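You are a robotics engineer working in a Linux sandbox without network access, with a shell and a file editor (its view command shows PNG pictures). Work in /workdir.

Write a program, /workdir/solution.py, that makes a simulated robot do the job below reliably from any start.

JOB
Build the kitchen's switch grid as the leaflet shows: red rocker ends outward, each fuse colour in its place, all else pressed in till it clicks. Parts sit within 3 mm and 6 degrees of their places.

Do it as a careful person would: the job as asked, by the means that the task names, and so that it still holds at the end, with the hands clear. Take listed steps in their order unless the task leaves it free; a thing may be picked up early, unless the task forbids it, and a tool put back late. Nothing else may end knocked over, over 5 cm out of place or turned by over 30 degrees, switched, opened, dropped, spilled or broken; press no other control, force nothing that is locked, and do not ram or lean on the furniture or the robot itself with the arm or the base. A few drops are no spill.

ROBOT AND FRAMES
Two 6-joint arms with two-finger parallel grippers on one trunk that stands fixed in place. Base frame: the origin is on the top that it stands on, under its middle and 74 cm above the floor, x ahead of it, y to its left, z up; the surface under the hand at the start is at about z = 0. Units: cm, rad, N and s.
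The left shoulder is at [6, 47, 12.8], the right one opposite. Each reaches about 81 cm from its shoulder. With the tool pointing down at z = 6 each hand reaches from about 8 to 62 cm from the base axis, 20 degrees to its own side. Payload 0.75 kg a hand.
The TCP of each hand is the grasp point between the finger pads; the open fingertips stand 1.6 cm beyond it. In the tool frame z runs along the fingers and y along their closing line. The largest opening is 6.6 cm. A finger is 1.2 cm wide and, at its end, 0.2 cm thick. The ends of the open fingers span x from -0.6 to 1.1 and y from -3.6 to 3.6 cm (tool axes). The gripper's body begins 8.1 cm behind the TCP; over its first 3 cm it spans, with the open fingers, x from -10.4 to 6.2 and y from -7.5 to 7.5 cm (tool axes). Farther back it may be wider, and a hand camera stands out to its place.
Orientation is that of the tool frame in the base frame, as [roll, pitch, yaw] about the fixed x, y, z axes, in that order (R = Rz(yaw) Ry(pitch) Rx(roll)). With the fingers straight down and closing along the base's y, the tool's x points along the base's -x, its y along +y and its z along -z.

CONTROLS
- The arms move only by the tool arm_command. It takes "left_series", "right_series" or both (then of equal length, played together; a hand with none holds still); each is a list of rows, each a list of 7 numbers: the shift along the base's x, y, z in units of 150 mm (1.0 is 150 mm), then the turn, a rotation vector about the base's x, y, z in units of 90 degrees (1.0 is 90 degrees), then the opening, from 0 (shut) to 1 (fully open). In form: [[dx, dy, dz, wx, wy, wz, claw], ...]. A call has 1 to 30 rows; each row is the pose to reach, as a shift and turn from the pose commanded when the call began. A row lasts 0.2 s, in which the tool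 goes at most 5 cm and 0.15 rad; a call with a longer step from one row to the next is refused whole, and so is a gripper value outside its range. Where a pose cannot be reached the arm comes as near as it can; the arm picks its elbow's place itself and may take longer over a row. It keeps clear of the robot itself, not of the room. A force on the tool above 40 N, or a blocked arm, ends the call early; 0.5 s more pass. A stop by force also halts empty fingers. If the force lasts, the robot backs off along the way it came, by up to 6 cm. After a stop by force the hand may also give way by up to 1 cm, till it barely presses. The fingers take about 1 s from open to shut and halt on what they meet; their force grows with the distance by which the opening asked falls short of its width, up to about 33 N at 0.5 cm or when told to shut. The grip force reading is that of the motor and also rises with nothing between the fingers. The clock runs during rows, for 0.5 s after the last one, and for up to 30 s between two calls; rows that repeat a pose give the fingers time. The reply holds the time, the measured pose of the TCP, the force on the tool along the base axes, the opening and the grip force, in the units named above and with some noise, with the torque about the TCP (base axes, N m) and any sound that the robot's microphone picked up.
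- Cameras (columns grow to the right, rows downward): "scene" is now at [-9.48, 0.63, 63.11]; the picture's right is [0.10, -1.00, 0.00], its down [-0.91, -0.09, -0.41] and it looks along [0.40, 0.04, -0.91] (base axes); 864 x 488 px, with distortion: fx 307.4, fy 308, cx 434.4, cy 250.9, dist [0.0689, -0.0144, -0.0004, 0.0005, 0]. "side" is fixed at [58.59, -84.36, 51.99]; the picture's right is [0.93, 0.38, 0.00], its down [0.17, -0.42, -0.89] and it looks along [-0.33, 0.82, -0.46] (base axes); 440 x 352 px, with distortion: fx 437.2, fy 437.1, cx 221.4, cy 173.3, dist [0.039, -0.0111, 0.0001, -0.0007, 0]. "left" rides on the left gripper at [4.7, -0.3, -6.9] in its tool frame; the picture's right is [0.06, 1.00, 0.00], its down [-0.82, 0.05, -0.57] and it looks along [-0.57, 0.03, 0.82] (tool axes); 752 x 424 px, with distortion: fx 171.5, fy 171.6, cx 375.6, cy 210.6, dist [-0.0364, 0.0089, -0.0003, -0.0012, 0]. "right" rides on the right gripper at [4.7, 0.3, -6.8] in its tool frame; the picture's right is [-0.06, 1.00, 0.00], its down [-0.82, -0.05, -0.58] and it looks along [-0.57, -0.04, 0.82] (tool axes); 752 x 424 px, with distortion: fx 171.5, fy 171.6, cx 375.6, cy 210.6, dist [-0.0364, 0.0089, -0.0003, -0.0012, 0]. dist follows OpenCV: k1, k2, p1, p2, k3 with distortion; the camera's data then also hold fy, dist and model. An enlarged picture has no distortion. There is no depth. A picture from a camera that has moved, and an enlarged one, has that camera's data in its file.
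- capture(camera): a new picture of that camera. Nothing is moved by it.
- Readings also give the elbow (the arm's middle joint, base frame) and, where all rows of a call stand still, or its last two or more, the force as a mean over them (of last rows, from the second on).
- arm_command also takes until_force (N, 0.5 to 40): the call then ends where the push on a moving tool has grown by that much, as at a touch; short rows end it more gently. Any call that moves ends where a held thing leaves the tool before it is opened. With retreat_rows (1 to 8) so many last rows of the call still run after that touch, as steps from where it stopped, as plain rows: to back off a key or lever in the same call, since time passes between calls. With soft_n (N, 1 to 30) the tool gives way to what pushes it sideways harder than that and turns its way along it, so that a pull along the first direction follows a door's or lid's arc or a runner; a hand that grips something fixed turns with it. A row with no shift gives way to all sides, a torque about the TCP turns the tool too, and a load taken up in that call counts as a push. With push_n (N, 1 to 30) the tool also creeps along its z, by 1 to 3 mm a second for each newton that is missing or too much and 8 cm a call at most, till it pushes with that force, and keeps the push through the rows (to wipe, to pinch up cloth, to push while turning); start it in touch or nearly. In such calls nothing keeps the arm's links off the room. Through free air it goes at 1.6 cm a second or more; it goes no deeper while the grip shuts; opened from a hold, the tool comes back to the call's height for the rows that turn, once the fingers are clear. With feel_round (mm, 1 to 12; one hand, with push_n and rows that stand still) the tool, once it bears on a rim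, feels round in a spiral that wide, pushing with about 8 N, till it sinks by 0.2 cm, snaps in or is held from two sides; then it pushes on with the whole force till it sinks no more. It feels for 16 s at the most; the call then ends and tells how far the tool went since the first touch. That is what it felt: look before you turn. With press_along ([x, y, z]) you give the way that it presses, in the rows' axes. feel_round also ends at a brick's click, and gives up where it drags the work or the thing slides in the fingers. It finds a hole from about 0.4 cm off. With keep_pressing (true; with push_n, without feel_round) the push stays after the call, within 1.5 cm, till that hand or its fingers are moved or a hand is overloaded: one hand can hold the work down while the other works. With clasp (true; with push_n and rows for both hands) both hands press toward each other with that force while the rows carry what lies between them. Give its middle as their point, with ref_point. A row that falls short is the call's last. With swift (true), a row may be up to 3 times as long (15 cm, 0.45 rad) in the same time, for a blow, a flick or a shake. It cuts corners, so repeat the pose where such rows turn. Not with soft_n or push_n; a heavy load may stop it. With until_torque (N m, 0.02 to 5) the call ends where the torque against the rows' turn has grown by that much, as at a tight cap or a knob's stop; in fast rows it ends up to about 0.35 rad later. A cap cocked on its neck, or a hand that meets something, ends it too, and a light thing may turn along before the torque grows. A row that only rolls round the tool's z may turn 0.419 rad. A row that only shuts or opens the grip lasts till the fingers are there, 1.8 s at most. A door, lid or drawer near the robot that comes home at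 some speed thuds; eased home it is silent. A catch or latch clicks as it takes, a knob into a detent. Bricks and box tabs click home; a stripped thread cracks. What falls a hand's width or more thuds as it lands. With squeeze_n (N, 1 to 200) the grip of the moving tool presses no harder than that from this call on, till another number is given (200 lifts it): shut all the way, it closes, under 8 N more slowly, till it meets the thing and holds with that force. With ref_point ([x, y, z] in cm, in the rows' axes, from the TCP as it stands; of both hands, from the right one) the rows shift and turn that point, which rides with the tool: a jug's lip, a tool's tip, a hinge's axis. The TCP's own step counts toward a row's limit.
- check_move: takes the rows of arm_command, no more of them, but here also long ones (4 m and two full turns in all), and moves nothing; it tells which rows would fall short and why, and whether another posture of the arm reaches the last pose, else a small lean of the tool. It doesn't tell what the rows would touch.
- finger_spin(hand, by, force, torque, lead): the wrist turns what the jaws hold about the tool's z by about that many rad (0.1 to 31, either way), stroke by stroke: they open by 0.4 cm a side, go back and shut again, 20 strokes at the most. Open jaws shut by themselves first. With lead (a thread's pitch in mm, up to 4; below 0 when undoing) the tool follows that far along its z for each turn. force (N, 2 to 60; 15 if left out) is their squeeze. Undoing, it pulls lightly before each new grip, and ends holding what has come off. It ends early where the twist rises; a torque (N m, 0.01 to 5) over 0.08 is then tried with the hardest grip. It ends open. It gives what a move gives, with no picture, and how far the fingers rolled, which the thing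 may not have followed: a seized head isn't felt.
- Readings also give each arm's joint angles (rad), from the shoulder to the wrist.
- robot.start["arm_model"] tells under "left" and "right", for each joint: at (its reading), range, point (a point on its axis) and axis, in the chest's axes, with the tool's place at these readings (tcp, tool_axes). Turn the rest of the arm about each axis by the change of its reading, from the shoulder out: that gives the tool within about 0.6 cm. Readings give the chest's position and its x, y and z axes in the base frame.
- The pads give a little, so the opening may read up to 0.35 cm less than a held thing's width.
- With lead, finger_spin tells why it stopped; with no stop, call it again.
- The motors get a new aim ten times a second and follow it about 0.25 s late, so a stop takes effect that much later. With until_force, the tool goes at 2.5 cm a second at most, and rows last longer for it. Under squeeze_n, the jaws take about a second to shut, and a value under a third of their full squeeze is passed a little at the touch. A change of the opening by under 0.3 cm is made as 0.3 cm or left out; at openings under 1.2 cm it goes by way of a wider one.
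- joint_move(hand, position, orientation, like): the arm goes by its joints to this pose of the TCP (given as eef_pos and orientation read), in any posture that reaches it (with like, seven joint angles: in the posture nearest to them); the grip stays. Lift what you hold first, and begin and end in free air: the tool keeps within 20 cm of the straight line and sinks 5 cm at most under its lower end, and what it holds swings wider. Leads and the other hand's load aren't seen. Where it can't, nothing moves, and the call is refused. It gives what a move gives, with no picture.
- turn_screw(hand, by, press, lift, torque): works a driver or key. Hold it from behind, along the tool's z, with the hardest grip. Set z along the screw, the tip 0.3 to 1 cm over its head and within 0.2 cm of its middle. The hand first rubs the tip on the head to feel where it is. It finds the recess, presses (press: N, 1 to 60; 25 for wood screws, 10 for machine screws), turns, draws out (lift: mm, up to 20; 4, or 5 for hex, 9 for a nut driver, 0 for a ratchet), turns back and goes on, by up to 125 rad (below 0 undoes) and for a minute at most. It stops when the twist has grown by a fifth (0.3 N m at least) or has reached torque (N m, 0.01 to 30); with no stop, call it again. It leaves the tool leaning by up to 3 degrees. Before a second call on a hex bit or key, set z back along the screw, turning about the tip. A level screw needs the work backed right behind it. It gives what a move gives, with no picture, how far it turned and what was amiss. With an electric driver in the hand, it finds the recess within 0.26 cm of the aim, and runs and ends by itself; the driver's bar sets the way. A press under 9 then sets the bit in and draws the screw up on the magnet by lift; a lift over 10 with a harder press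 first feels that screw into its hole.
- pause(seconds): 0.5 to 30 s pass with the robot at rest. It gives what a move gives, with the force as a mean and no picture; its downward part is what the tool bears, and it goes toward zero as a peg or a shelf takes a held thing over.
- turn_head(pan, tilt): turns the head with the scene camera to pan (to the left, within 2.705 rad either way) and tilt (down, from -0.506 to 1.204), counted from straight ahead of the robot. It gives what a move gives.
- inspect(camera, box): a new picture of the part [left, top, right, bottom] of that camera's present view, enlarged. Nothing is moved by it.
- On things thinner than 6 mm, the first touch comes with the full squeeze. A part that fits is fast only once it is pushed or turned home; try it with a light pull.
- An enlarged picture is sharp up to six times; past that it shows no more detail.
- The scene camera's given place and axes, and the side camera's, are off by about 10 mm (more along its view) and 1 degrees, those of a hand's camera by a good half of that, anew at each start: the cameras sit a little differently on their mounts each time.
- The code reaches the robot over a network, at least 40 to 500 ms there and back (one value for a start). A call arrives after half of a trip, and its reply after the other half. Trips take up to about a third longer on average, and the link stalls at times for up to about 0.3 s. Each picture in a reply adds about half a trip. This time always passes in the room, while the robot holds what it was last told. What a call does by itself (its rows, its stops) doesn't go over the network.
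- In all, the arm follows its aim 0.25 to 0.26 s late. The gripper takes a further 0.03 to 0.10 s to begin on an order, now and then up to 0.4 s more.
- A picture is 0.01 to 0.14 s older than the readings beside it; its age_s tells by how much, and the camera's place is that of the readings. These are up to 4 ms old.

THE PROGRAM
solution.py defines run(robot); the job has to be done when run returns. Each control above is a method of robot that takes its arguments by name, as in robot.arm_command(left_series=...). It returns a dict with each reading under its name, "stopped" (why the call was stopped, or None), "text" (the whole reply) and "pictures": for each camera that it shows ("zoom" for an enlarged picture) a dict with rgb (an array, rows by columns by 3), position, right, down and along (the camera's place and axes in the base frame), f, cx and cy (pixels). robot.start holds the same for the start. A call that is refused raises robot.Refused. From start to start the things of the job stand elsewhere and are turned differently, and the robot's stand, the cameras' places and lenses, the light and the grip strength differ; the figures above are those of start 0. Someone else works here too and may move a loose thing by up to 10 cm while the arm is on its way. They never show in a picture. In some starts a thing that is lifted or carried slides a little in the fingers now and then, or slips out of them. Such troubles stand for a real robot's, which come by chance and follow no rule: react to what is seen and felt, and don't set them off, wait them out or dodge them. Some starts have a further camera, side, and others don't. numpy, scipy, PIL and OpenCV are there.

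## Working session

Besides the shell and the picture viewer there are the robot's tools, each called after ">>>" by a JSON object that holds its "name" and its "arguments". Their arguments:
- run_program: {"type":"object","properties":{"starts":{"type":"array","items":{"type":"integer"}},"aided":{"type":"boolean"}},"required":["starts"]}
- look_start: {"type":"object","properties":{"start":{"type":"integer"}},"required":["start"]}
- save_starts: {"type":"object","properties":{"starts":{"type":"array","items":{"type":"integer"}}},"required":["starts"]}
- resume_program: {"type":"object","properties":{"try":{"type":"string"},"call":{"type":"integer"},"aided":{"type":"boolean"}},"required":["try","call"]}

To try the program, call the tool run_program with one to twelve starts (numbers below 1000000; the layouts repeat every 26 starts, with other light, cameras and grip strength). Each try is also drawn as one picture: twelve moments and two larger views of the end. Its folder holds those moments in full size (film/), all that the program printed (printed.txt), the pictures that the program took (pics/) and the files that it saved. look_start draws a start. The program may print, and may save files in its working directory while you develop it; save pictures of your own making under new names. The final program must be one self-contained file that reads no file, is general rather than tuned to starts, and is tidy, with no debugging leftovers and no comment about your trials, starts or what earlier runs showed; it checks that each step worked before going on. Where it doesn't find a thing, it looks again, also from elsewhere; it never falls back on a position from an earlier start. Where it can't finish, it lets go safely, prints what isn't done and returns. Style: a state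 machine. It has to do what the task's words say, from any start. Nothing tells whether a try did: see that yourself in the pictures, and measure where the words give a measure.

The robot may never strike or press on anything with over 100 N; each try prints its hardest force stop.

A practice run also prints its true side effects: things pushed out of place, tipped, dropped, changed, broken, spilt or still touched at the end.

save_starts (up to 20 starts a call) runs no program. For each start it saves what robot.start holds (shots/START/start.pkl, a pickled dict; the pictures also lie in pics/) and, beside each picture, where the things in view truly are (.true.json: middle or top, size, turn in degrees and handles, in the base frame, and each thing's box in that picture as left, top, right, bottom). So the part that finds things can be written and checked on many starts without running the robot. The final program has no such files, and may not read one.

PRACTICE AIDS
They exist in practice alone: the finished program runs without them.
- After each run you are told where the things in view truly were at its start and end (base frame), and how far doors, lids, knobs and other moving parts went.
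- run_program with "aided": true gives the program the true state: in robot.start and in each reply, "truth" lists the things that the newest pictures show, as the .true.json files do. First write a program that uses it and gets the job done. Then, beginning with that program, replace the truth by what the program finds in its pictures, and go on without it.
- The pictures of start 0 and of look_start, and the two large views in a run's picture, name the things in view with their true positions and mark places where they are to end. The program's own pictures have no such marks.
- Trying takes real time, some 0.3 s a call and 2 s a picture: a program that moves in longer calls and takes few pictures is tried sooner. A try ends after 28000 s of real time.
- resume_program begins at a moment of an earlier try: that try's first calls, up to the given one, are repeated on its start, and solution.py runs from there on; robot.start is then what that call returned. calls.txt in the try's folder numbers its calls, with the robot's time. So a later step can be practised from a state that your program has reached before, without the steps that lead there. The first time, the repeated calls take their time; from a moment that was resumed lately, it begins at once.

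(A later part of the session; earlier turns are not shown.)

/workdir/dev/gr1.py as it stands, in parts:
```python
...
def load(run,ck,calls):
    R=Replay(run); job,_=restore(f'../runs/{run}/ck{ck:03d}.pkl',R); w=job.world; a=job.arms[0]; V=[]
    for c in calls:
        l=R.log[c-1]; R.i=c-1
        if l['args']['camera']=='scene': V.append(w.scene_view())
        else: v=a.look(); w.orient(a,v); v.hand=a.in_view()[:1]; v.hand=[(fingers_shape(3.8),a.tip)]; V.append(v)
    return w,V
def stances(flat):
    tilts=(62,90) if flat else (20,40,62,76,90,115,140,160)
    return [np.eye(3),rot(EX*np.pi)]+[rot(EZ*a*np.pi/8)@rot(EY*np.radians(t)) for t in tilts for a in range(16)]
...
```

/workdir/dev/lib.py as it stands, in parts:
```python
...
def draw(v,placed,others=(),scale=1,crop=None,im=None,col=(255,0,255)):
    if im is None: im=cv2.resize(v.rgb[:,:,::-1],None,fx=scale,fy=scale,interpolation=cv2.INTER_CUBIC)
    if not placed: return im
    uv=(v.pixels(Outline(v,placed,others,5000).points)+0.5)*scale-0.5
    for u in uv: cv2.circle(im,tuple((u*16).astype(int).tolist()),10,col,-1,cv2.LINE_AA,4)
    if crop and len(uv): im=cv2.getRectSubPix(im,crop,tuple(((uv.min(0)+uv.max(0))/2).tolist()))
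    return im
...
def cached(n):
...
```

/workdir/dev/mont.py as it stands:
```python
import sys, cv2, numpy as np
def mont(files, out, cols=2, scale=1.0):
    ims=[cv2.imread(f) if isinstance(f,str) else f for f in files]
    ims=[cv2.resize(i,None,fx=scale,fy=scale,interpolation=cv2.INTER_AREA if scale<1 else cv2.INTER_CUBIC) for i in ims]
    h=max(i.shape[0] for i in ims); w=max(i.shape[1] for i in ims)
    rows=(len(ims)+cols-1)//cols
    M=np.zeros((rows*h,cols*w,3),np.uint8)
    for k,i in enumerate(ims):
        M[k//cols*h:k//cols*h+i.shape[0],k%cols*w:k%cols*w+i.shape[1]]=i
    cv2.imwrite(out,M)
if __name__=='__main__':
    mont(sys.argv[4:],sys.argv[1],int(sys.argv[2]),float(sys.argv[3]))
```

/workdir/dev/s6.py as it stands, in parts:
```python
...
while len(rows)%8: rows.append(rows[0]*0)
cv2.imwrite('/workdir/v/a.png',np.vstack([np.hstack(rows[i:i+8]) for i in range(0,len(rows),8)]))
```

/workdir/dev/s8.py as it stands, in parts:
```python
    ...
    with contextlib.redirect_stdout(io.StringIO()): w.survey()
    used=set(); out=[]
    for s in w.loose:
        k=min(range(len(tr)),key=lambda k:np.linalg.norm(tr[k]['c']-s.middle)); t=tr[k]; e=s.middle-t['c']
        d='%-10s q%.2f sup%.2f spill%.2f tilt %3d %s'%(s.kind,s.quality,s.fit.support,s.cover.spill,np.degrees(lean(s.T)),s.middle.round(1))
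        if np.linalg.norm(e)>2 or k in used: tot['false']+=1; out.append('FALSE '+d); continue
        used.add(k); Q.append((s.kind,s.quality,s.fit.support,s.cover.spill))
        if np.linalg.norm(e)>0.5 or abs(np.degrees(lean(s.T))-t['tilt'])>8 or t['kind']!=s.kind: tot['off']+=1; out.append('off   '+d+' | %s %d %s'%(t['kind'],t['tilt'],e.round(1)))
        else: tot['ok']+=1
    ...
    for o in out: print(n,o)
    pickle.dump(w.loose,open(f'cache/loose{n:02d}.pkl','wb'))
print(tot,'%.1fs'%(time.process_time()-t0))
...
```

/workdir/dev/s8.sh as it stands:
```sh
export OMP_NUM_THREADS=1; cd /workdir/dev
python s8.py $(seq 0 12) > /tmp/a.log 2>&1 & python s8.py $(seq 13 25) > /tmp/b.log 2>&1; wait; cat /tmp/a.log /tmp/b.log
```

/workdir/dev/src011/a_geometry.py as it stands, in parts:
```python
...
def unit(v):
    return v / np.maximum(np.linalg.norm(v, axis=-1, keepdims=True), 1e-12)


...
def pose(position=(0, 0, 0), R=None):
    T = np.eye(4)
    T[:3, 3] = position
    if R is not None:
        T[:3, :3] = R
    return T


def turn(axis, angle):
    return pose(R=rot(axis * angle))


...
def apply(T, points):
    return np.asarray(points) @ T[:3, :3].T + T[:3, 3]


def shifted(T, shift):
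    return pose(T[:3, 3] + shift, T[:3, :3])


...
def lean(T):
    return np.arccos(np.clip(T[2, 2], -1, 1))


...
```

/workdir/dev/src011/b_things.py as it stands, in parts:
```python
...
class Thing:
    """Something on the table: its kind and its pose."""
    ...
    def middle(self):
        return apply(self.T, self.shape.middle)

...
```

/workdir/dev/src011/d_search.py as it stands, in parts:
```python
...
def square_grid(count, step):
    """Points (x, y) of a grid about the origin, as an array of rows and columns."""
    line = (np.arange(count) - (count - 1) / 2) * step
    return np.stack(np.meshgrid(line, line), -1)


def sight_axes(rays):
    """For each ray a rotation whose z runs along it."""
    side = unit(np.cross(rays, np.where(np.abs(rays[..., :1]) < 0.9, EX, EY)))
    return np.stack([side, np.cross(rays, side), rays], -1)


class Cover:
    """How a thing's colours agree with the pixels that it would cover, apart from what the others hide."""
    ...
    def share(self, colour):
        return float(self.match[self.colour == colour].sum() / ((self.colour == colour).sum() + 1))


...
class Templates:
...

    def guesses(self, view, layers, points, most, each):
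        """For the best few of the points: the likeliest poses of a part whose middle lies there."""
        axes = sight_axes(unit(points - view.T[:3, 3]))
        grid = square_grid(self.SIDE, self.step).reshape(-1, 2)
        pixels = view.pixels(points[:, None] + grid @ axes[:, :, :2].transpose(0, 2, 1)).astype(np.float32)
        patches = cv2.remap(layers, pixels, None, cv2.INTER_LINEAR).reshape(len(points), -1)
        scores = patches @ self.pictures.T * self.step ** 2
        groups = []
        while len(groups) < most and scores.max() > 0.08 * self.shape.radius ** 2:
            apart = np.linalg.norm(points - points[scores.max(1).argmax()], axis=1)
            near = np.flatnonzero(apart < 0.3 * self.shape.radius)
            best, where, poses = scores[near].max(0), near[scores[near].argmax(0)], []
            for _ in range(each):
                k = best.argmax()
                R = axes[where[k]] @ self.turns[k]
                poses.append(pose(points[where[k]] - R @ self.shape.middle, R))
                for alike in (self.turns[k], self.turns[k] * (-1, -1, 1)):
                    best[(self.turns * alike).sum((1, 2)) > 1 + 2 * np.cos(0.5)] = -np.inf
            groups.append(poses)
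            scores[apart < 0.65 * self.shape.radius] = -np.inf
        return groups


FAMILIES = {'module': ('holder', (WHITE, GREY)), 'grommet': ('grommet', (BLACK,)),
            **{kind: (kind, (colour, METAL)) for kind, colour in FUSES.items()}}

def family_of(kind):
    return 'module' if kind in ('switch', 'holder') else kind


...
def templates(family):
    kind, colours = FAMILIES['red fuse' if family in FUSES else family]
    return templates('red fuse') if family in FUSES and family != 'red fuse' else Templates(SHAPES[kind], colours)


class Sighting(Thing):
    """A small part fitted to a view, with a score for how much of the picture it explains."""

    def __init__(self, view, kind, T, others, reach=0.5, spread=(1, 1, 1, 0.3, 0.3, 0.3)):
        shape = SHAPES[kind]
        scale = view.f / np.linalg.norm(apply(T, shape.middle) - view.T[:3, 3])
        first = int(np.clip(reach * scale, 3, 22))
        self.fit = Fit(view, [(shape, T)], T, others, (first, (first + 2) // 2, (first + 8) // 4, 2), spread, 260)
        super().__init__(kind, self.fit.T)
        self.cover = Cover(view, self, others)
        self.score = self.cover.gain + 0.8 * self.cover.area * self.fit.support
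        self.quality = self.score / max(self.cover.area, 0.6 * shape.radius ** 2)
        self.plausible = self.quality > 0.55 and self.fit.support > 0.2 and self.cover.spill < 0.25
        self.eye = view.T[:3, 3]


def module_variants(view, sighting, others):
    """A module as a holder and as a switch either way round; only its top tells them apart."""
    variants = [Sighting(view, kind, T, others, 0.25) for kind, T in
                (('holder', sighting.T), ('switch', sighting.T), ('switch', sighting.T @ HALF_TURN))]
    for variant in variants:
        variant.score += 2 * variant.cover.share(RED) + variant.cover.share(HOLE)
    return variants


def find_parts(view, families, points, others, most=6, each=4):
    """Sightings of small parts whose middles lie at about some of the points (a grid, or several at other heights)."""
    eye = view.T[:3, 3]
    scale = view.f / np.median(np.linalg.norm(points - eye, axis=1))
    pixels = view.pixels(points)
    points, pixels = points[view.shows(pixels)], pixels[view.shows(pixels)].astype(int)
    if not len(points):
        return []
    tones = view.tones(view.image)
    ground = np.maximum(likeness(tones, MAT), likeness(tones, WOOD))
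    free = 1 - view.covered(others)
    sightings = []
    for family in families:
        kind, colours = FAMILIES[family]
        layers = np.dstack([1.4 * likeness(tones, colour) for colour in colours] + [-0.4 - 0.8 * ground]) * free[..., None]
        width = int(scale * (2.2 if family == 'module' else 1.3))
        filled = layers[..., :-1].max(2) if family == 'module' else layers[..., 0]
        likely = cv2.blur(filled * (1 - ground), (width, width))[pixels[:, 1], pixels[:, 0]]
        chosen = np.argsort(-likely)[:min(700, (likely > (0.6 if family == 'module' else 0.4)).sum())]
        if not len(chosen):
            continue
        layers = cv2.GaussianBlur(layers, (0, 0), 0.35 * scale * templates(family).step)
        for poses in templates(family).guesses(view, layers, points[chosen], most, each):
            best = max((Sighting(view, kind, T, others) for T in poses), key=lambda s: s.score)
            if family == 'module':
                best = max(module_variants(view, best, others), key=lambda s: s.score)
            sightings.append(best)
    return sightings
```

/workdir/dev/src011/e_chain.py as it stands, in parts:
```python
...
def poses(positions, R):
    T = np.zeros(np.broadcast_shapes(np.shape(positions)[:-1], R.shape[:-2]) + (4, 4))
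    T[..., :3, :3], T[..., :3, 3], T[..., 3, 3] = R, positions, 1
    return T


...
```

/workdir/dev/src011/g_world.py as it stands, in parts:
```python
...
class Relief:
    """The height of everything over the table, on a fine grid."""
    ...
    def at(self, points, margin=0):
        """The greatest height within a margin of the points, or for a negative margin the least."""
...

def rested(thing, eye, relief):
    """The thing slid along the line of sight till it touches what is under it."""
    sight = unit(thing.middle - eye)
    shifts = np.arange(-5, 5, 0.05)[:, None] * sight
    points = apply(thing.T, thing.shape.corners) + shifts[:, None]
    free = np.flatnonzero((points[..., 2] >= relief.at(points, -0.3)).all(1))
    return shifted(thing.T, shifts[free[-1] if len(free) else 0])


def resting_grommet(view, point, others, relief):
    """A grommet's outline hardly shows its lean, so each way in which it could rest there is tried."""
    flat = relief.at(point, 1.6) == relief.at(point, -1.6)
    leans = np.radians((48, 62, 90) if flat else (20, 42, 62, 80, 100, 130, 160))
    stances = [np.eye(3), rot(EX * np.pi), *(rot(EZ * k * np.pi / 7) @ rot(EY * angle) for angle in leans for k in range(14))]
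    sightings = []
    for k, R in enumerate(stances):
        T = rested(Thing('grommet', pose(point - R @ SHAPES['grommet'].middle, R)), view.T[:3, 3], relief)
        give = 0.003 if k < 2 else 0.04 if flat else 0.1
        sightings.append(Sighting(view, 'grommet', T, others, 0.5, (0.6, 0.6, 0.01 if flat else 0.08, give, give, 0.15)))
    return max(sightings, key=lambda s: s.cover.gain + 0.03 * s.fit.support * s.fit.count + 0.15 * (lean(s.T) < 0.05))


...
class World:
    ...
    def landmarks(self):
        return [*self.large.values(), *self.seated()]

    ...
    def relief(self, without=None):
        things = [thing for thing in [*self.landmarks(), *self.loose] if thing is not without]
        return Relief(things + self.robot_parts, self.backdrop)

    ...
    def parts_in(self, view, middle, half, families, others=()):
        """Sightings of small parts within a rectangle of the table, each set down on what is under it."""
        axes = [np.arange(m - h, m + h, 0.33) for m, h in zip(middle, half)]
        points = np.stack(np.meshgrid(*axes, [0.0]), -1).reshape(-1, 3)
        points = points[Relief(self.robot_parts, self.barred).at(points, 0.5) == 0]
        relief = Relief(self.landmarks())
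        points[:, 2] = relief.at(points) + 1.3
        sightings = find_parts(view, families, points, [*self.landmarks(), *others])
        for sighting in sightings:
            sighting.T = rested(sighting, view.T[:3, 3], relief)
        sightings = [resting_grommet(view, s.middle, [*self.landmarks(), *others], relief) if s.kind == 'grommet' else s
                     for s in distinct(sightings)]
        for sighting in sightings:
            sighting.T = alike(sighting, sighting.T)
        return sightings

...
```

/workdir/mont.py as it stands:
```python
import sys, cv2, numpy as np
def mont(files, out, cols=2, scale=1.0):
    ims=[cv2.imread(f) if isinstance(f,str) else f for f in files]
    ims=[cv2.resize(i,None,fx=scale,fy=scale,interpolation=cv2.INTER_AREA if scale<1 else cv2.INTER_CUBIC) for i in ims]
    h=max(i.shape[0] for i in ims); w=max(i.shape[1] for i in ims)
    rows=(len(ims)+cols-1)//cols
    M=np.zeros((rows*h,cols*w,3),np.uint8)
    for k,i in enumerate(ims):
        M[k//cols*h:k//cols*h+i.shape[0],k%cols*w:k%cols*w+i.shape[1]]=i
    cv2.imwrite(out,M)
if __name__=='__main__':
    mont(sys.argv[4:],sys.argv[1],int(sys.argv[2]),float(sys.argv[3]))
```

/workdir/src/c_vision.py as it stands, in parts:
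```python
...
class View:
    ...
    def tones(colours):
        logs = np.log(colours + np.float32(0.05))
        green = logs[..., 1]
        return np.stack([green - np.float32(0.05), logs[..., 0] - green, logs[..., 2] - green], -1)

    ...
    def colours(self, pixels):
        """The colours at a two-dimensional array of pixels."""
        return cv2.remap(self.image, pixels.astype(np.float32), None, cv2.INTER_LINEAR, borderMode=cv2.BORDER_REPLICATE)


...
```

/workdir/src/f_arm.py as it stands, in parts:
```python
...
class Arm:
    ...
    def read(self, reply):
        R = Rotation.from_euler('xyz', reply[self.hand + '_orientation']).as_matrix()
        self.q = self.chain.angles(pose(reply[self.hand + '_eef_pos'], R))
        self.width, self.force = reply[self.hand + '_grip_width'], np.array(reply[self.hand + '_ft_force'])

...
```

```bash
cd /workdir && python - <<'E'
p='src/d_search.py'; s=open(p).read()
a=s.index("    def guesses(self, view, layers, points, most, each):"); b=s.index("FAMILIES = ")
s=s[:a]+'''    def guesses(self, view, layers, points, ups, most, each):
        """For the best few of the points: the likeliest poses of a part whose middle lies there, first
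        in any turn and then in the stances that have one of the ups upward."""
        axes = sight_axes(unit(points - view.T[:3, 3]))
        grid = square_grid(self.SIDE, self.step).reshape(-1, 2)
        pixels = view.pixels(points[:, None] + grid @ axes[:, :, :2].transpose(0, 2, 1)).astype(np.float32)
        patches = cv2.remap(layers, pixels, None, cv2.INTER_LINEAR).reshape(len(points), -1)
        scores = patches @ self.pictures.T * self.step ** 2
        groups = []
        while len(groups) < most and scores.max() > 0.05 * self.shape.radius ** 2:
            apart = np.linalg.norm(points - points[scores.max(1).argmax()], axis=1)
            near = np.flatnonzero(apart < 0.3 * self.shape.radius)
            best, where = scores[near].max(0), near[scores[near].argmax(0)]
            turns = axes[where] @ self.turns
            found = poses(points[where] - turns @ self.shape.middle, turns)
            standing = [k for up in ups for k in self.unlike(np.where(turns[:, 2] @ up > 0.96, best, -np.inf), 2)
                        if best[k] > best.max() - 0.25 * self.shape.radius ** 2]
            groups.append((found[self.unlike(best, each)], found[standing]))
            scores[apart < 0.65 * self.shape.radius] = -np.inf
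        return groups

    def unlike(self, scores, count):
        """The numbers of the best pictures that differ clearly in their turn."""
        scores, numbers = scores.copy(), []
        while len(numbers) < count and scores.max() > -np.inf:
            numbers.append(scores.argmax())
            for alike in (self.turns[numbers[-1]], self.turns[numbers[-1]] * (-1, -1, 1)):
                scores[(self.turns * alike).sum((1, 2)) > 1 + 2 * np.cos(0.5)] = -np.inf
        return numbers


'''+s[b:]
s=s.replace('''def family_of(kind):''','''def stances(x_lean, y_lean):
    """What is upward in a part's frame as it stands on its foot, its head or one of its sides."""
    sides = [rot(axis * way * np.radians(angle)) @ EZ for axis, angle in ((EY, x_lean), (EX, y_lean)) for way in (-1, 1)]
    return np.array([EZ, -EZ, *sides])


UPS = {'module': stances(86, 88), 'grommet': np.zeros((0, 3)), **dict.fromkeys(FUSES, stances(86, 86))}
FREE, ON_TABLE = (1, 1, 1, 0.3, 0.3, 0.3), (0.8, 0.8, 0.02, 0.006, 0.006, 0.3)


def family_of(kind):''')
a=s.index("class Sighting(Thing):"); b=s.index("def find_parts(")
s=s[:a]+'''class Sighting(Thing):
    """A small part fitted to a view, with a score for how much of the picture it explains."""

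    def __init__(self, view, kind, T, others, reach=0.5, spread=FREE):
        shape = SHAPES[kind]
        scale = view.f / np.linalg.norm(apply(T, shape.middle) - view.T[:3, 3])
        first = int(np.clip(reach * scale, 3, 22))
        self.fit = Fit(view, [(shape, T)], T, others, (first, (first + 2) // 2, (first + 8) // 4, 2), spread, 260)
        super().__init__(kind, self.fit.T)
        self.cover, self.spread, self.eye = Cover(view, self, others), spread, view.T[:3, 3]
        self.score = self.cover.gain + self.cover.area * (0.8 * self.fit.support + 0.1 * (spread == ON_TABLE) * (1 + (kind in FUSES)))
        self.quality = self.score / max(self.cover.area, 0.6 * shape.radius ** 2)
        self.plausible = self.quality > 0.55 and self.fit.support > 0.2 and self.cover.spill < 0.25


def rested(thing, eye, relief):
    """The thing's pose, slid along the line of sight till it touches what is under it."""
    sight = unit(thing.middle - eye)
    shifts = np.arange(-5, 5, 0.025)[:, None] * sight
    points = apply(thing.T, thing.shape.corners) + shifts[:, None]
    free = np.flatnonzero((points[..., 2] >= relief.at(points, -0.4)).all(1))
    return shifted(thing.T, shifts[free[-1] if len(free) else 0])


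def standing(view, kind, T, others, relief):
    """The sighting of a part in the stance nearest to a pose, as a list that is empty if it cannot stand there."""
    shape, ups = SHAPES[kind], UPS[family_of(kind)]
    up = T[:3, :3] @ ups[(ups @ T[2, :3]).argmax()]
    R = rot(unit(np.cross(up, EZ)) * np.arccos(min(up[2], 1))) @ T[:3, :3]
    T = pose(apply(T, shape.middle) - R @ shape.middle, R)
    for reach in (0.5, 0.25):
        T = rested(Thing(kind, T), view.T[:3, 3], relief)
        sighting = Sighting(view, kind, T, others, reach, ON_TABLE)
        T = sighting.T
        if abs(rested(sighting, view.T[:3, 3], relief)[2, 3] - T[2, 3]) < 0.15:
            borne = relief.at(sighting.middle, 0.4) > apply(T, shape.corners)[:, 2].min() - 0.15
            return [sighting] if borne else []
    return []


def best_sighting(view, kind, free, stood, others, relief):
    """The best fit from some guesses at a part's pose: in any turn, and in its stances."""
    best = max((Sighting(view, kind, T, others) for T in free), key=lambda s: s.score)
    if kind != 'grommet':
        best = max([best, *(s for T in [best.T, *stood] for s in standing(view, kind, T, others, relief))], key=lambda s: s.score)
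    if family_of(kind) == 'module':
        best = max(module_variants(view, best, others), key=lambda s: s.score)
    return best


def module_variants(view, sighting, others):
    """A module as a holder and as a switch either way round; only its top tells them apart."""
    variants = [Sighting(view, kind, T, others, 0.25, sighting.spread) for kind, T in
                (('holder', sighting.T), ('switch', sighting.T), ('switch', sighting.T @ HALF_TURN))]
    for variant in variants:
        variant.score += 2 * variant.cover.share(RED) + variant.cover.share(HOLE)
    return variants


'''+s[b:]
s=s.replace("def find_parts(view, families, points, others, most=6, each=4):","def find_parts(view, families, points, others, relief, most=6, each=3):")
a=s.index("        for poses in templates(family).guesses(")
s=s[:a]+'''        for free, stood in templates(family).guesses(view, layers, points[chosen], UPS[family], most, each):
            sightings.append(best_sighting(view, kind, free, stood, others, relief))
    return sightings
'''
open(p,'w').write(s)
p='src/g_world.py'; s=open(p).read()
a=s.index("def rested("); b=s.index("def resting_grommet(")
s=s[:a]+s[b:]
s=s.replace("find_parts(view, families, points, [*self.landmarks(), *others])","find_parts(view, families, points, [*self.landmarks(), *others], relief)")
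open(p,'w').write(s)
p='dev/s8.py'; s=open(p).read()
s=s.replace("    used=set(); out=[]\n","""    used=set(); out=[]
    P=np.array([s.middle[:2] for s in w.loose]); 
    for it in range(3):
        C=np.array([t['c'][:2] for t in tr]); D=np.linalg.norm(P[:,None]-C,axis=2); m=D.min(1)<(1.5,0.6,0.4)[it]
        a,b=P[m]@(1,1j),C[D.argmin(1)[m]]@(1,1j); r=((a-a.mean())*np.conj(b-b.mean())).sum(); r/=abs(r)
        for t in tr: z=(t['c'][:2]@(1,1j)-b.mean())*r+a.mean(); t['c'][:2]=z.real,z.imag
""").replace("s.loose,open","s.loose,open").replace("pickle.dump(w.loose,","pickle.dump((w.loose,tr),")
open(p,'w').write(s)
E
time bash dev/s8.sh
```

```text
Traceback (most recent call last):
  File "/workdir/dev/s8.py", line 9, in <module>
    with contextlib.redirect_stdout(io.StringIO()): w.survey()
                                                    ~~~~~~~~^^
  File "/workdir/src/g_world.py", line 214, in survey
    sightings += self.parts_in(self.scene_view((*middle, 1), 1350), middle, (13, 18), FAMILIES)
                 ~~~~~~~~~~~~~^^^^^^^^^^^^^^^^^^^^^^^^^^^^^^^^^^^^^^^^^^^^^^^^^^^^^^^^^^^^^^^^^
  File "/workdir/src/g_world.py", line 201, in parts_in
    sightings = find_parts(view, families, points, [*self.landmarks(), *others], relief)
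  File "/workdir/src/d_search.py", line 218, in find_parts
    layers = np.dstack([1.4 * likeness(tones, colour) for colour in colours] + [-0.4 - 0.8 * ground]) * free[..., None]
             ~~~~~~~~~~~~~~~~~~~~~~~~~~~~~~~~~~~~~~~~~~~~~~~~~~~~~~~~~~~~~~~~~~~~~~~~~~~~~~~~~~~~~~~~~^~~~~~~~~~~~~~~~~
ValueError: operands could not be broadcast together with shapes (486,864,2) (3,4,4,1) 
Traceback (most recent call last):
  File "/workdir/dev/s8.py", line 9, in <module>
    with contextlib.redirect_stdout(io.StringIO()): w.survey()
                                                    ~~~~~~~~^^
  File "/workdir/src/g_world.py", line 214, in survey
    sightings += self.parts_in(self.scene_view((*middle, 1), 1350), middle, (13, 18), FAMILIES)
                 ~~~~~~~~~~~~~^^^^^^^^^^^^^^^^^^^^^^^^^^^^^^^^^^^^^^^^^^^^^^^^^^^^^^^^^^^^^^^^^
  File "/workdir/src/g_world.py", line 201, in parts_in
    sightings = find_parts(view, families, points, [*self.landmarks(), *others], relief)
  File "/workdir/src/d_search.py", line 218, in find_parts
    layers = np.dstack([1.4 * likeness(tones, colour) for colour in colours] + [-0.4 - 0.8 * ground]) * free[..., None]
             ~~~~~~~~~~~~~~~~~~~~~~~~~~~~~~~~~~~~~~~~~~~~~~~~~~~~~~~~~~~~~~~~~~~~~~~~~~~~~~~~~~~~~~~~~^~~~~~~~~~~~~~~~~
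ValueError: operands could not be broadcast together with shapes (486,864,2) (3,4,4,1) 
real	0m2.345s
user	0m4.172s
sys	0m0.260s
```

```bash
cd /workdir && sed -i 's/for free, stood in templates/for loose, stood in templates/; s/best_sighting(view, kind, free, stood, others, relief))/best_sighting(view, kind, loose, stood, others, relief))/' src/d_search.py && time bash dev/s8.sh
```

```text
0 FALSE switch     q0.80 sup0.21 spill0.20 tilt  61 [52.9 45.   2.6]
0 MISS  brown fuse [ 23.4 -15.1   0.9] tilt 86
3 MISS  black fuse [ 37.1 -14.4   0.6] tilt 86
4 FALSE black fuse q1.10 sup0.43 spill0.08 tilt  55 [ 20.4 -48.2   1.6]
5 MISS  black fuse [  9.  -22.4   0.6] tilt 86
6 MISS  black fuse [ 41.4 -15.6   3. ] tilt 0
7 off   holder     q0.95 sup0.38 spill0.06 tilt  58 [37.4 38.3  2.5] | switch 53 [-0.2 -0.3  0.6]
7 FALSE holder     q0.91 sup0.31 spill0.21 tilt  69 [52.9 17.8  2.6]
8 off   switch     q0.89 sup0.33 spill0.05 tilt  60 [32.7 40.5  2.6] | switch 53 [-0.3 -0.4  0.7]
9 FALSE holder     q0.57 sup0.26 spill0.17 tilt   0 [50.6 19.8  1.8]
9 FALSE black fuse q0.95 sup0.33 spill0.06 tilt  62 [ 22.4 -49.6   1.6]
10 MISS  black fuse [39.4 -8.1  3. ] tilt 0
12 FALSE black fuse q1.00 sup0.26 spill0.08 tilt  63 [ 29.9 -52.1   1.6]
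{'ok': 175, 'off': 2, 'missed': 5, 'false': 6} 11.2s
black fuse [[0.72, 0.78, 1.01, 1.32], [0.35, 0.38, 0.44, 0.6], [0.03, 0.03, 0.05, 0.08]]
brown fuse [[0.7, 0.76, 0.93, 1.42], [0.27, 0.28, 0.43, 0.74], [0.0, 0.0, 0.04, 0.1]]
grommet [[1.02, 1.12, 1.35, 1.48], [0.4, 0.48, 0.68, 0.81], [0.05, 0.07, 0.1, 0.15]]
holder [[0.95, 1.26, 1.34, 1.54], [0.38, 0.49, 0.55, 0.73], [0.01, 0.01, 0.03, 0.09]]
red fuse [[1.22, 1.26, 1.38, 1.49], [0.36, 0.38, 0.49, 0.63], [0.04, 0.05, 0.07, 0.09]]
switch [[0.89, 1.26, 1.39, 1.58], [0.33, 0.45, 0.59, 0.78], [0.01, 0.02, 0.03, 0.05]]
13 MISS  black fuse [43.3 -3.6  3. ] tilt 0
16 off   holder     q1.36 sup0.69 spill0.05 tilt  67 [ 20.5 -21.1   2.7] | holder 67 [-0.5  0.3  1.1]
16 MISS  brown fuse [34.4 -4.4  0.6] tilt 86
16 MISS  black fuse [45.9 -6.5  0.9] tilt 86
18 FALSE switch     q0.86 sup0.23 spill0.16 tilt  31 [52.4 15.8  2.4]
18 off   black fuse q0.98 sup0.32 spill0.15 tilt  56 [ 20.5 -29.8   1.5] | black fuse 72 [-0.1 -0.1  0.2]
19 FALSE black fuse q0.89 sup0.38 spill0.04 tilt  63 [ 22.7 -50.1   1.5]
19 FALSE black fuse q0.64 sup0.40 spill0.15 tilt  11 [53.4 18.2  1.9]
20 off   grommet    q1.08 sup0.40 spill0.12 tilt 124 [17.8 16.9  1.4] | grommet 90 [-0.1  0.   0.1]
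21 MISS  brown fuse [ 38.6 -14.3   0.9] tilt 86
21 MISS  brown fuse [ 16.7 -18.1   0.6] tilt 86
22 MISS  black fuse [ 31.  -12.4   3. ] tilt 0
25 FALSE holder     q0.75 sup0.30 spill0.23 tilt  45 [50.3 43.6  2.5]
25 off   grommet    q1.08 sup0.45 spill0.07 tilt 101 [45.1  8.2  1.4] | grommet 62 [-0.2  0.   0.2]
25 off   brown fuse q0.62 sup0.33 spill0.06 tilt   0 [ 22.3 -43.8   1.8] | brown fuse 0 [ 0.6 -0.8 -1.2]
{'ok': 171, 'off': 5, 'missed': 6, 'false': 4} 12.4s
black fuse [[0.78, 0.91, 1.04, 1.3], [0.32, 0.36, 0.42, 0.53], [0.03, 0.04, 0.06, 0.15]]
brown fuse [[0.62, 0.79, 1.01, 1.22], [0.24, 0.31, 0.48, 0.64], [0.0, 0.0, 0.04, 0.08]]
grommet [[0.89, 1.08, 1.35, 1.44], [0.28, 0.42, 0.67, 0.76], [0.06, 0.07, 0.1, 0.17]]
holder [[1.14, 1.26, 1.39, 1.58], [0.3, 0.49, 0.62, 0.83], [0.01, 0.02, 0.03, 0.16]]
red fuse [[1.25, 1.25, 1.29, 1.49], [0.38, 0.41, 0.47, 0.63], [0.04, 0.04, 0.05, 0.07]]
switch [[1.15, 1.24, 1.38, 1.54], [0.4, 0.44, 0.59, 0.76], [0.02, 0.02, 0.03, 0.05]]
real	2m59.158s
user	5m49.175s
sys	0m0.522s
```

```bash
cd /workdir/dev && cat > s9.py <<'E'
from lib import *
cases=[(0,23.4,-15.1,.9),(3,37.1,-14.4,.6),(5,9,-22.4,.6),(6,41.4,-15.6,3),(7,37.4,38.3,2),(8,32.7,40.5,2),(10,39.4,-8.1,3),(13,43.3,-3.6,3),(16,20.5,-21.1,2),(16,34.4,-4.4,.6),(16,45.9,-6.5,.9),(18,20.5,-29.8,1.5),(20,17.8,16.9,1.4),(21,38.6,-14.3,.9),(21,16.7,-18.1,.6),(22,31,-12.4,3),(25,45.1,8.2,1.4),(25,21.7,-43,3),(4,20.4,-48.2,1.6),(19,53.4,18.2,1.9)]
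rows=[]
for n,*c in cases:
    job,vs,tr=cached(n); c=np.array(c); loose,_=pickle.load(open(f'cache/loose{n:02d}.pkl','rb'))
    v=min(vs,key=lambda v:np.abs((v.pixels(c)-v.size/2)/v.size).max()); p=v.pixels(c)
    im=draw(v,loose,job.world.landmarks(),2); im=cv2.getRectSubPix(im,(320,320),tuple((2*p).tolist()))
    cv2.putText(im,'%d %s'%(n,c),(2,12),0,0.45,(255,255,0),1); rows.append(im)
cv2.imwrite('/workdir/v/a.png',np.vstack([np.hstack(rows[i:i+5]) for i in range(0,len(rows),5)]))
E
OMP_NUM_THREADS=1 python s9.py
```

```text
(no output)
```

View /workdir/v/a.png

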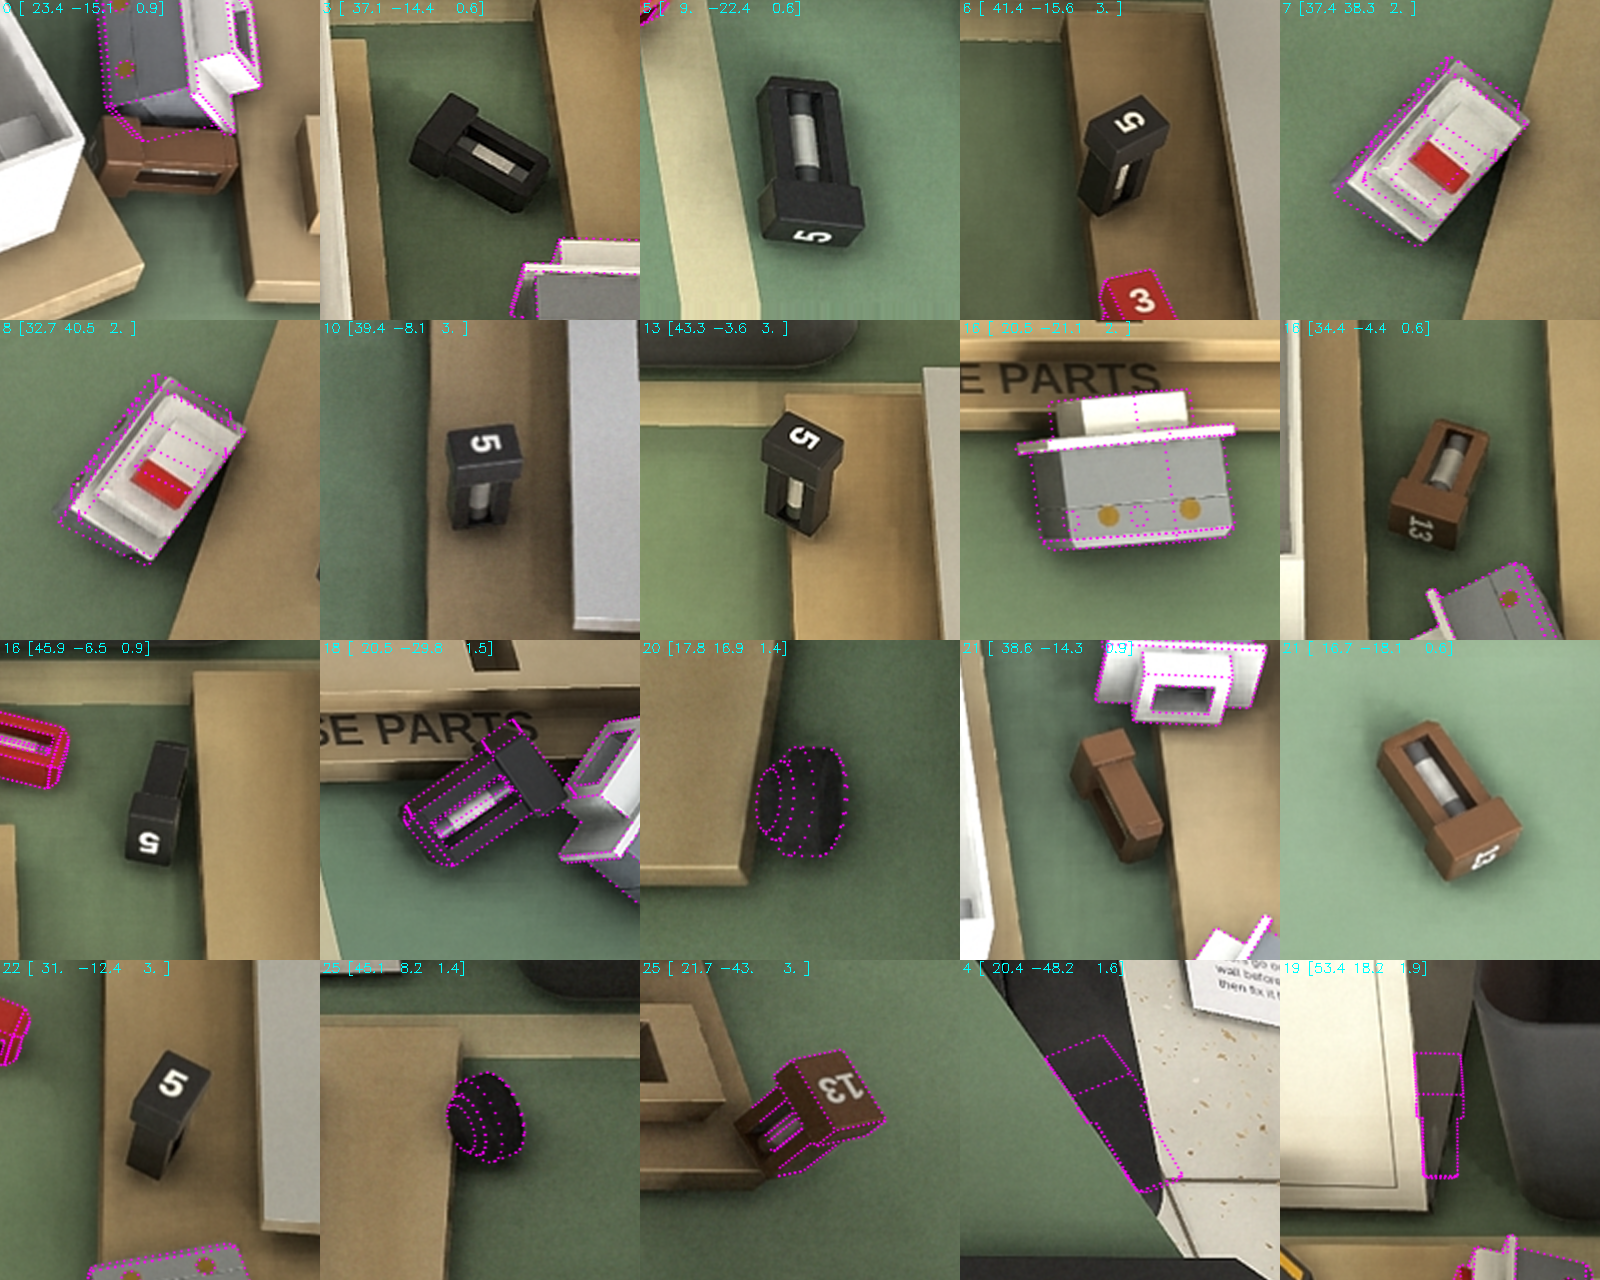

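```bash
cd /workdir/dev && cat > s10.py <<'E'
from lib import *
cases=[(0,23.4,-15.1,.9),(3,37.1,-14.4,.6),(5,9,-22.4,.6),(6,41.4,-15.6,3),(10,39.4,-8.1,3),(13,43.3,-3.6,3),(16,34.4,-4.4,.6),(16,45.9,-6.5,.9),(21,38.6,-14.3,.9),(21,16.7,-18.1,.6),(22,31,-12.4,3),(7,37.4,38.3,2),(8,32.7,40.5,2)]
for n,*c in cases:
    job,vs,tr=cached(n); c=np.array(c); w=job.world; t=min(tr,key=lambda t:np.linalg.norm(t['c']-c))
    v=min(vs,key=lambda v:np.abs((v.pixels(c)-v.size/2)/v.size).max()); p=v.pixels(c)
    pts=np.array([c+(a,b,0) for a in np.arange(-2,2.1,.33) for b in np.arange(-2,2.1,.33)])
    rel=Relief(w.landmarks())
    to=v.tones(v.colours(p+square_grid(14,2))).reshape(-1,3)
    ss=find_parts(v,[family_of(t['kind'])],pts,w.landmarks(),rel)
    print(n,t['kind'],t['tilt'],'barred',Relief(w.robot_parts,w.barred).at(c,0.5),np.median(to,0).round(2),['q%.2f sup%.2f sp%.2f t%d %s'%(s.quality,s.fit.support,s.cover.spill,np.degrees(lean(s.T)),(s.middle-c).round(1)) for s in ss])
E
OMP_NUM_THREADS=1 python s10.py
```

```text
0 brown fuse 86 barred 0.0 [-0.52  0.28 -0.25] ['q0.48 sup0.14 sp0.03 t86 [ 0.2 -0.2  0. ]', 'q0.27 sup0.08 sp0.08 t85 [-0.5  1.6  1.6]']
3 black fuse 86 barred 0.0 [-1.08  0.   -0.03] ['q1.18 sup0.49 sp0.07 t85 [ 0.  -0.1  0. ]', 'q0.77 sup0.20 sp0.16 t34 [ 0.8  1.  -0. ]', 'q0.52 sup0.20 sp0.16 t114 [-0.3 -1.   0. ]']
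5 black fuse 86 barred 0.0 [-1.02  0.01 -0.02] ['q1.11 sup0.39 sp0.04 t85 [ 0.1 -0.1  0. ]', 'q0.80 sup0.17 sp0.12 t0 [-1.1  0.6  1.2]']
6 black fuse 0 barred 0.0 [-0.84  0.02 -0.05] ['q0.93 sup0.47 sp0.07 t0 [-0.1  0.1  0. ]', 'q0.47 sup0.18 sp0.11 t86 [ 1.7 -0.7 -0.9]', 'q0.40 sup0.15 sp0.13 t85 [ 0.1  0.1 -1.1]']
10 black fuse 0 barred 0.0 [-0.68  0.02 -0.02] ['q1.25 sup0.56 sp0.10 t0 [-0.1  0.   0. ]', 'q0.94 sup0.46 sp0.16 t47 [ 1.  -0.3 -0.3]']
13 black fuse 0 barred 0.0 [-0.92 -0.   -0.06] ['q1.15 sup0.54 sp0.04 t0 [-0.  0. -0.]', 'q0.94 sup0.35 sp0.16 t45 [ 1.6 -0.  -0.1]']
16 brown fuse 86 barred 0.0 [-0.55  0.26 -0.24] ['q0.51 sup0.21 sp0.00 t86 [ 0.  -0.1  0. ]']
16 black fuse 86 barred 0.0 [-0.96 -0.01 -0.  ] ['q1.21 sup0.44 sp0.06 t86 [ 0.1 -0.   0. ]', 'q0.82 sup0.23 sp0.07 t85 [ 0.9 -0.2  0. ]', 'q0.69 sup0.22 sp0.08 t0 [-2.1  0.3  0.9]']
21 brown fuse 86 barred 0.0 [-0.55  0.28 -0.28] ['q0.41 sup0.09 sp0.02 t86 [-0.  -0.1  0. ]']
21 brown fuse 86 barred 0.0 [-0.6   0.17 -0.24] ['q0.51 sup0.29 sp0.09 t19 [-0.3 -0.3 -0. ]']
22 black fuse 0 barred 0.0 [-0.86  0.02 -0.04] ['q0.90 sup0.40 sp0.07 t0 [-0.1 -0.   0. ]', 'q0.56 sup0.16 sp0.08 t86 [ 0.3 -0.1 -0.9]']
7 switch 53 barred 0.0 [-0.03  0.29 -0.01] ['q1.27 sup0.55 sp0.04 t50 [ 0.4  0.4 -0.1]']
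8 switch 53 barred 0.0 [-0.08  0.32 -0.02] ['q0.92 sup0.37 sp0.05 t59 [0.3 0.2 0.3]', 'q0.38 sup0.37 sp0.18 t130 [-0.9 -0.2  0.1]']
```

```bash
cd /workdir && grep -h -E "^(housing|switch board|fuse board|frame|plate) " runs/012_*/printed.txt runs/013_*/printed.txt | awk '{print $NF}' | paste - - - - - | tr '\n' ';'; cd dev; cat > s11.py <<'E'
from lib import *
job,vs,tr=cached(16); w=job.world
cv2.imwrite('/workdir/v/a.png',np.vstack([draw(vs[0],w.landmarks(),(),1.3),draw(vs[3],w.landmarks(),(),1.3)]))
E
python s11.py
```

```text
0.5	0.59	0.63	0.67	0.38;0.53	0.58	0.59	0.6	0.39;0.45	0.63	0.61	0.53	0.5;0.52	0.61	0.68	0.65	0.41;0.46	0.52	0.56	0.55	0.42;0.65	0.61	0.6	0.57	0.46;0.62	0.6	0.6	0.54	0.46;0.45	0.57	0.6	0.64	0.6;0.53	0.61	0.63	0.58	0.46;0.5	0.62	0.62	0.64	0.53;0.51	0.6	0.58	0.6	0.54;0.55	0.64	0.51	0.66	0.58;0.45	0.57	0.61	0.53	0.64;0.5	0.53	0.6	0.48	0.43;0.49	0.63	0.62	0.57	0.41;0.45	0.54	0.61	0.57	0.5;0.46	0.53	0.62	0.52	0.52;0.48	0.63	0.54	0.6	0.51;0.57	0.57	0.62	0.58	0.51;0.49	0.66	0.59	0.68	0.47;0.48	0.63	0.62	0.75	0.52;0.47	0.56	0.63	0.57	0.43;
```

View /workdir/v/a.png

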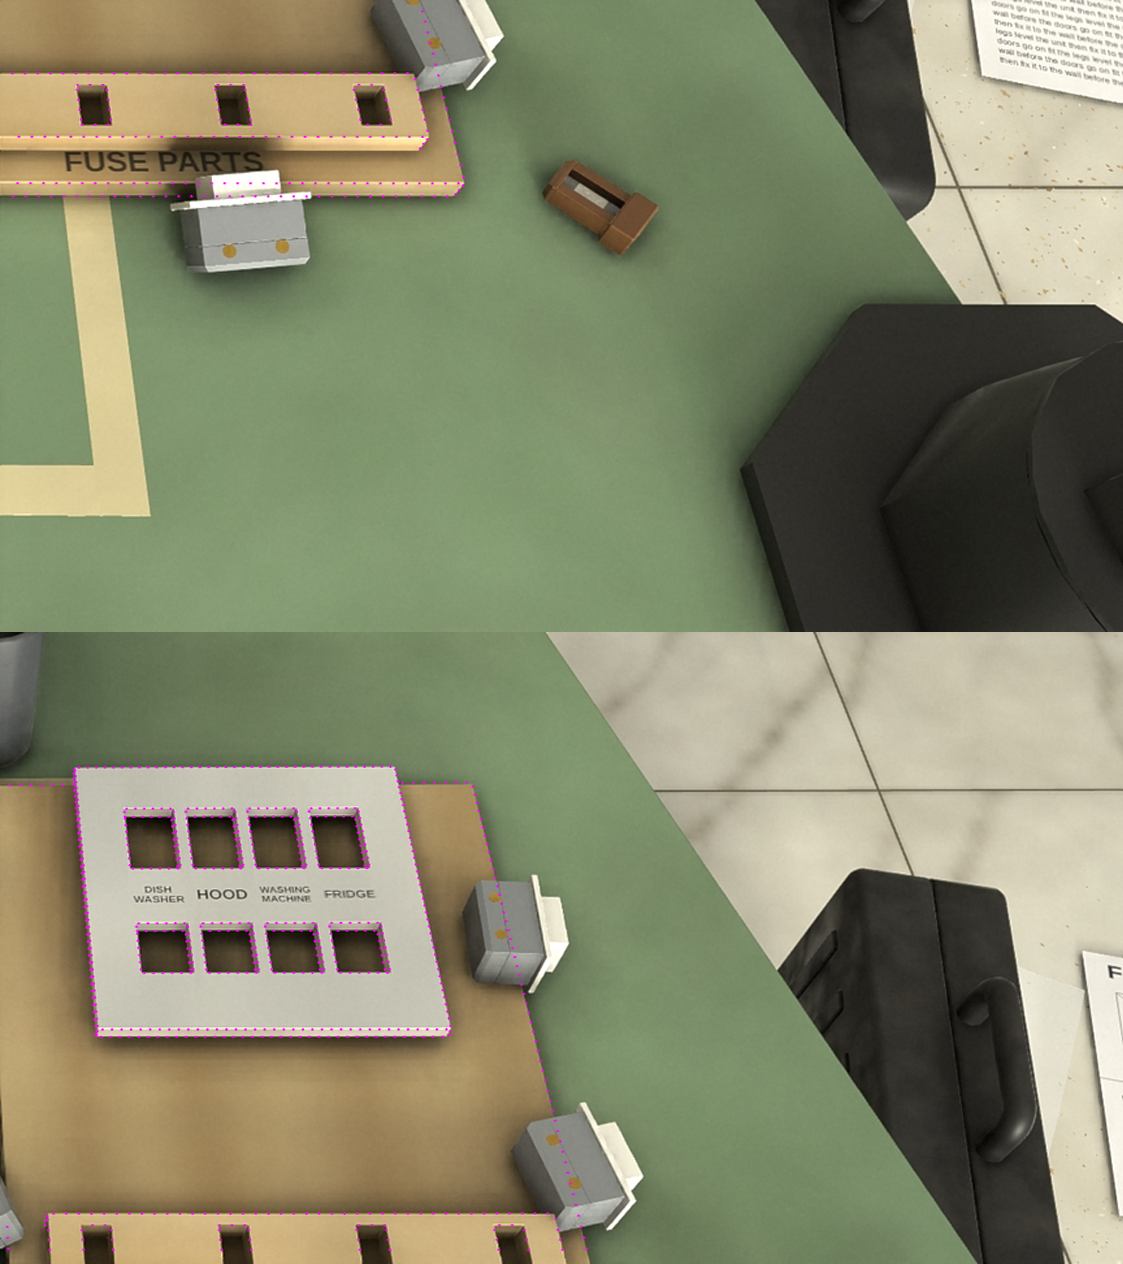

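```bash
cd /workdir/dev; cat > s11.py <<'E'
from lib import *
job,vs,tr=cached(16); w=job.world; loose,tr=pickle.load(open('cache/loose16.pkl','rb'))
s=min(loose,key=lambda s:np.linalg.norm(s.middle-(20.5,-21,2))); rel=Relief(w.landmarks())
P=apply(s.T,s.shape.corners); k=np.argsort(P[:,2]-rel.at(P,-0.4))[:4]; print(P[k],rel.at(P[k],-0.4),s.fit.T[:3,3],s.T[:3,3]); print(w.large['fuse board'].T, [t for t in tr if np.linalg.norm(t['c']-s.middle)<2])
E
python s11.py
```

```text
[[ 19.889 -20.987   0.007]
 [ 19.889 -20.987   0.007]
 [ 19.595 -20.969   0.111]
 [ 22.011 -20.765   0.524]] [0. 0. 0. 0.] [ 21.721 -21.56    1.406] [ 21.04  -21.055   2.937]
[[ -0.007   1.      0.     36.75 ]
 [ -1.     -0.007  -0.    -19.035]
 [ -0.     -0.      1.     -0.   ]
 [  0.      0.      0.      1.   ]] [{'name': 'fuse holder', 'centre': [19.2, -20.0, 1.6], 'size': [2.5, 4.6, 3.6], 'yaw': -175.0, 'tilt': 67, 'foot_top_z': [-0.2, 3.5], 'kind': 'holder', 'c': array([ 20.934, -21.437,   1.6  ])}]
```

```bash
cd /workdir/dev; cat >> s11.py <<'E'
print(s.T,s.fit.T,s.kind,s.spread,s.eye); print([(x.kind,x.middle.round(1)) for x in loose if np.linalg.norm(x.middle-s.middle)<6])
E
python s11.py | tail -12
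```

```text
[[ -0.007   1.      0.     36.75 ]
 [ -1.     -0.007  -0.    -19.035]
 [ -0.     -0.      1.     -0.   ]
 [  0.      0.      0.      1.   ]] [{'name': 'fuse holder', 'centre': [19.2, -20.0, 1.6], 'size': [2.5, 4.6, 3.6], 'yaw': -175.0, 'tilt': 67, 'foot_top_z': [-0.2, 3.5], 'kind': 'holder', 'c': array([ 20.934, -21.437,   1.6  ])}]
[[  0.279   0.27    0.921  21.04 ]
 [ -0.817   0.571   0.08  -21.055]
 [ -0.504  -0.775   0.38    2.937]
 [  0.      0.      0.      1.   ]] [[  0.279   0.27    0.921  21.721]
 [ -0.817   0.571   0.08  -21.56 ]
 [ -0.504  -0.775   0.38    1.406]
 [  0.      0.      0.      1.   ]] holder (1, 1, 1, 0.3, 0.3, 0.3) [-6.757 -0.885 63.955]
[('holder', array([ 20.5, -21.1,   2.7]))]
```

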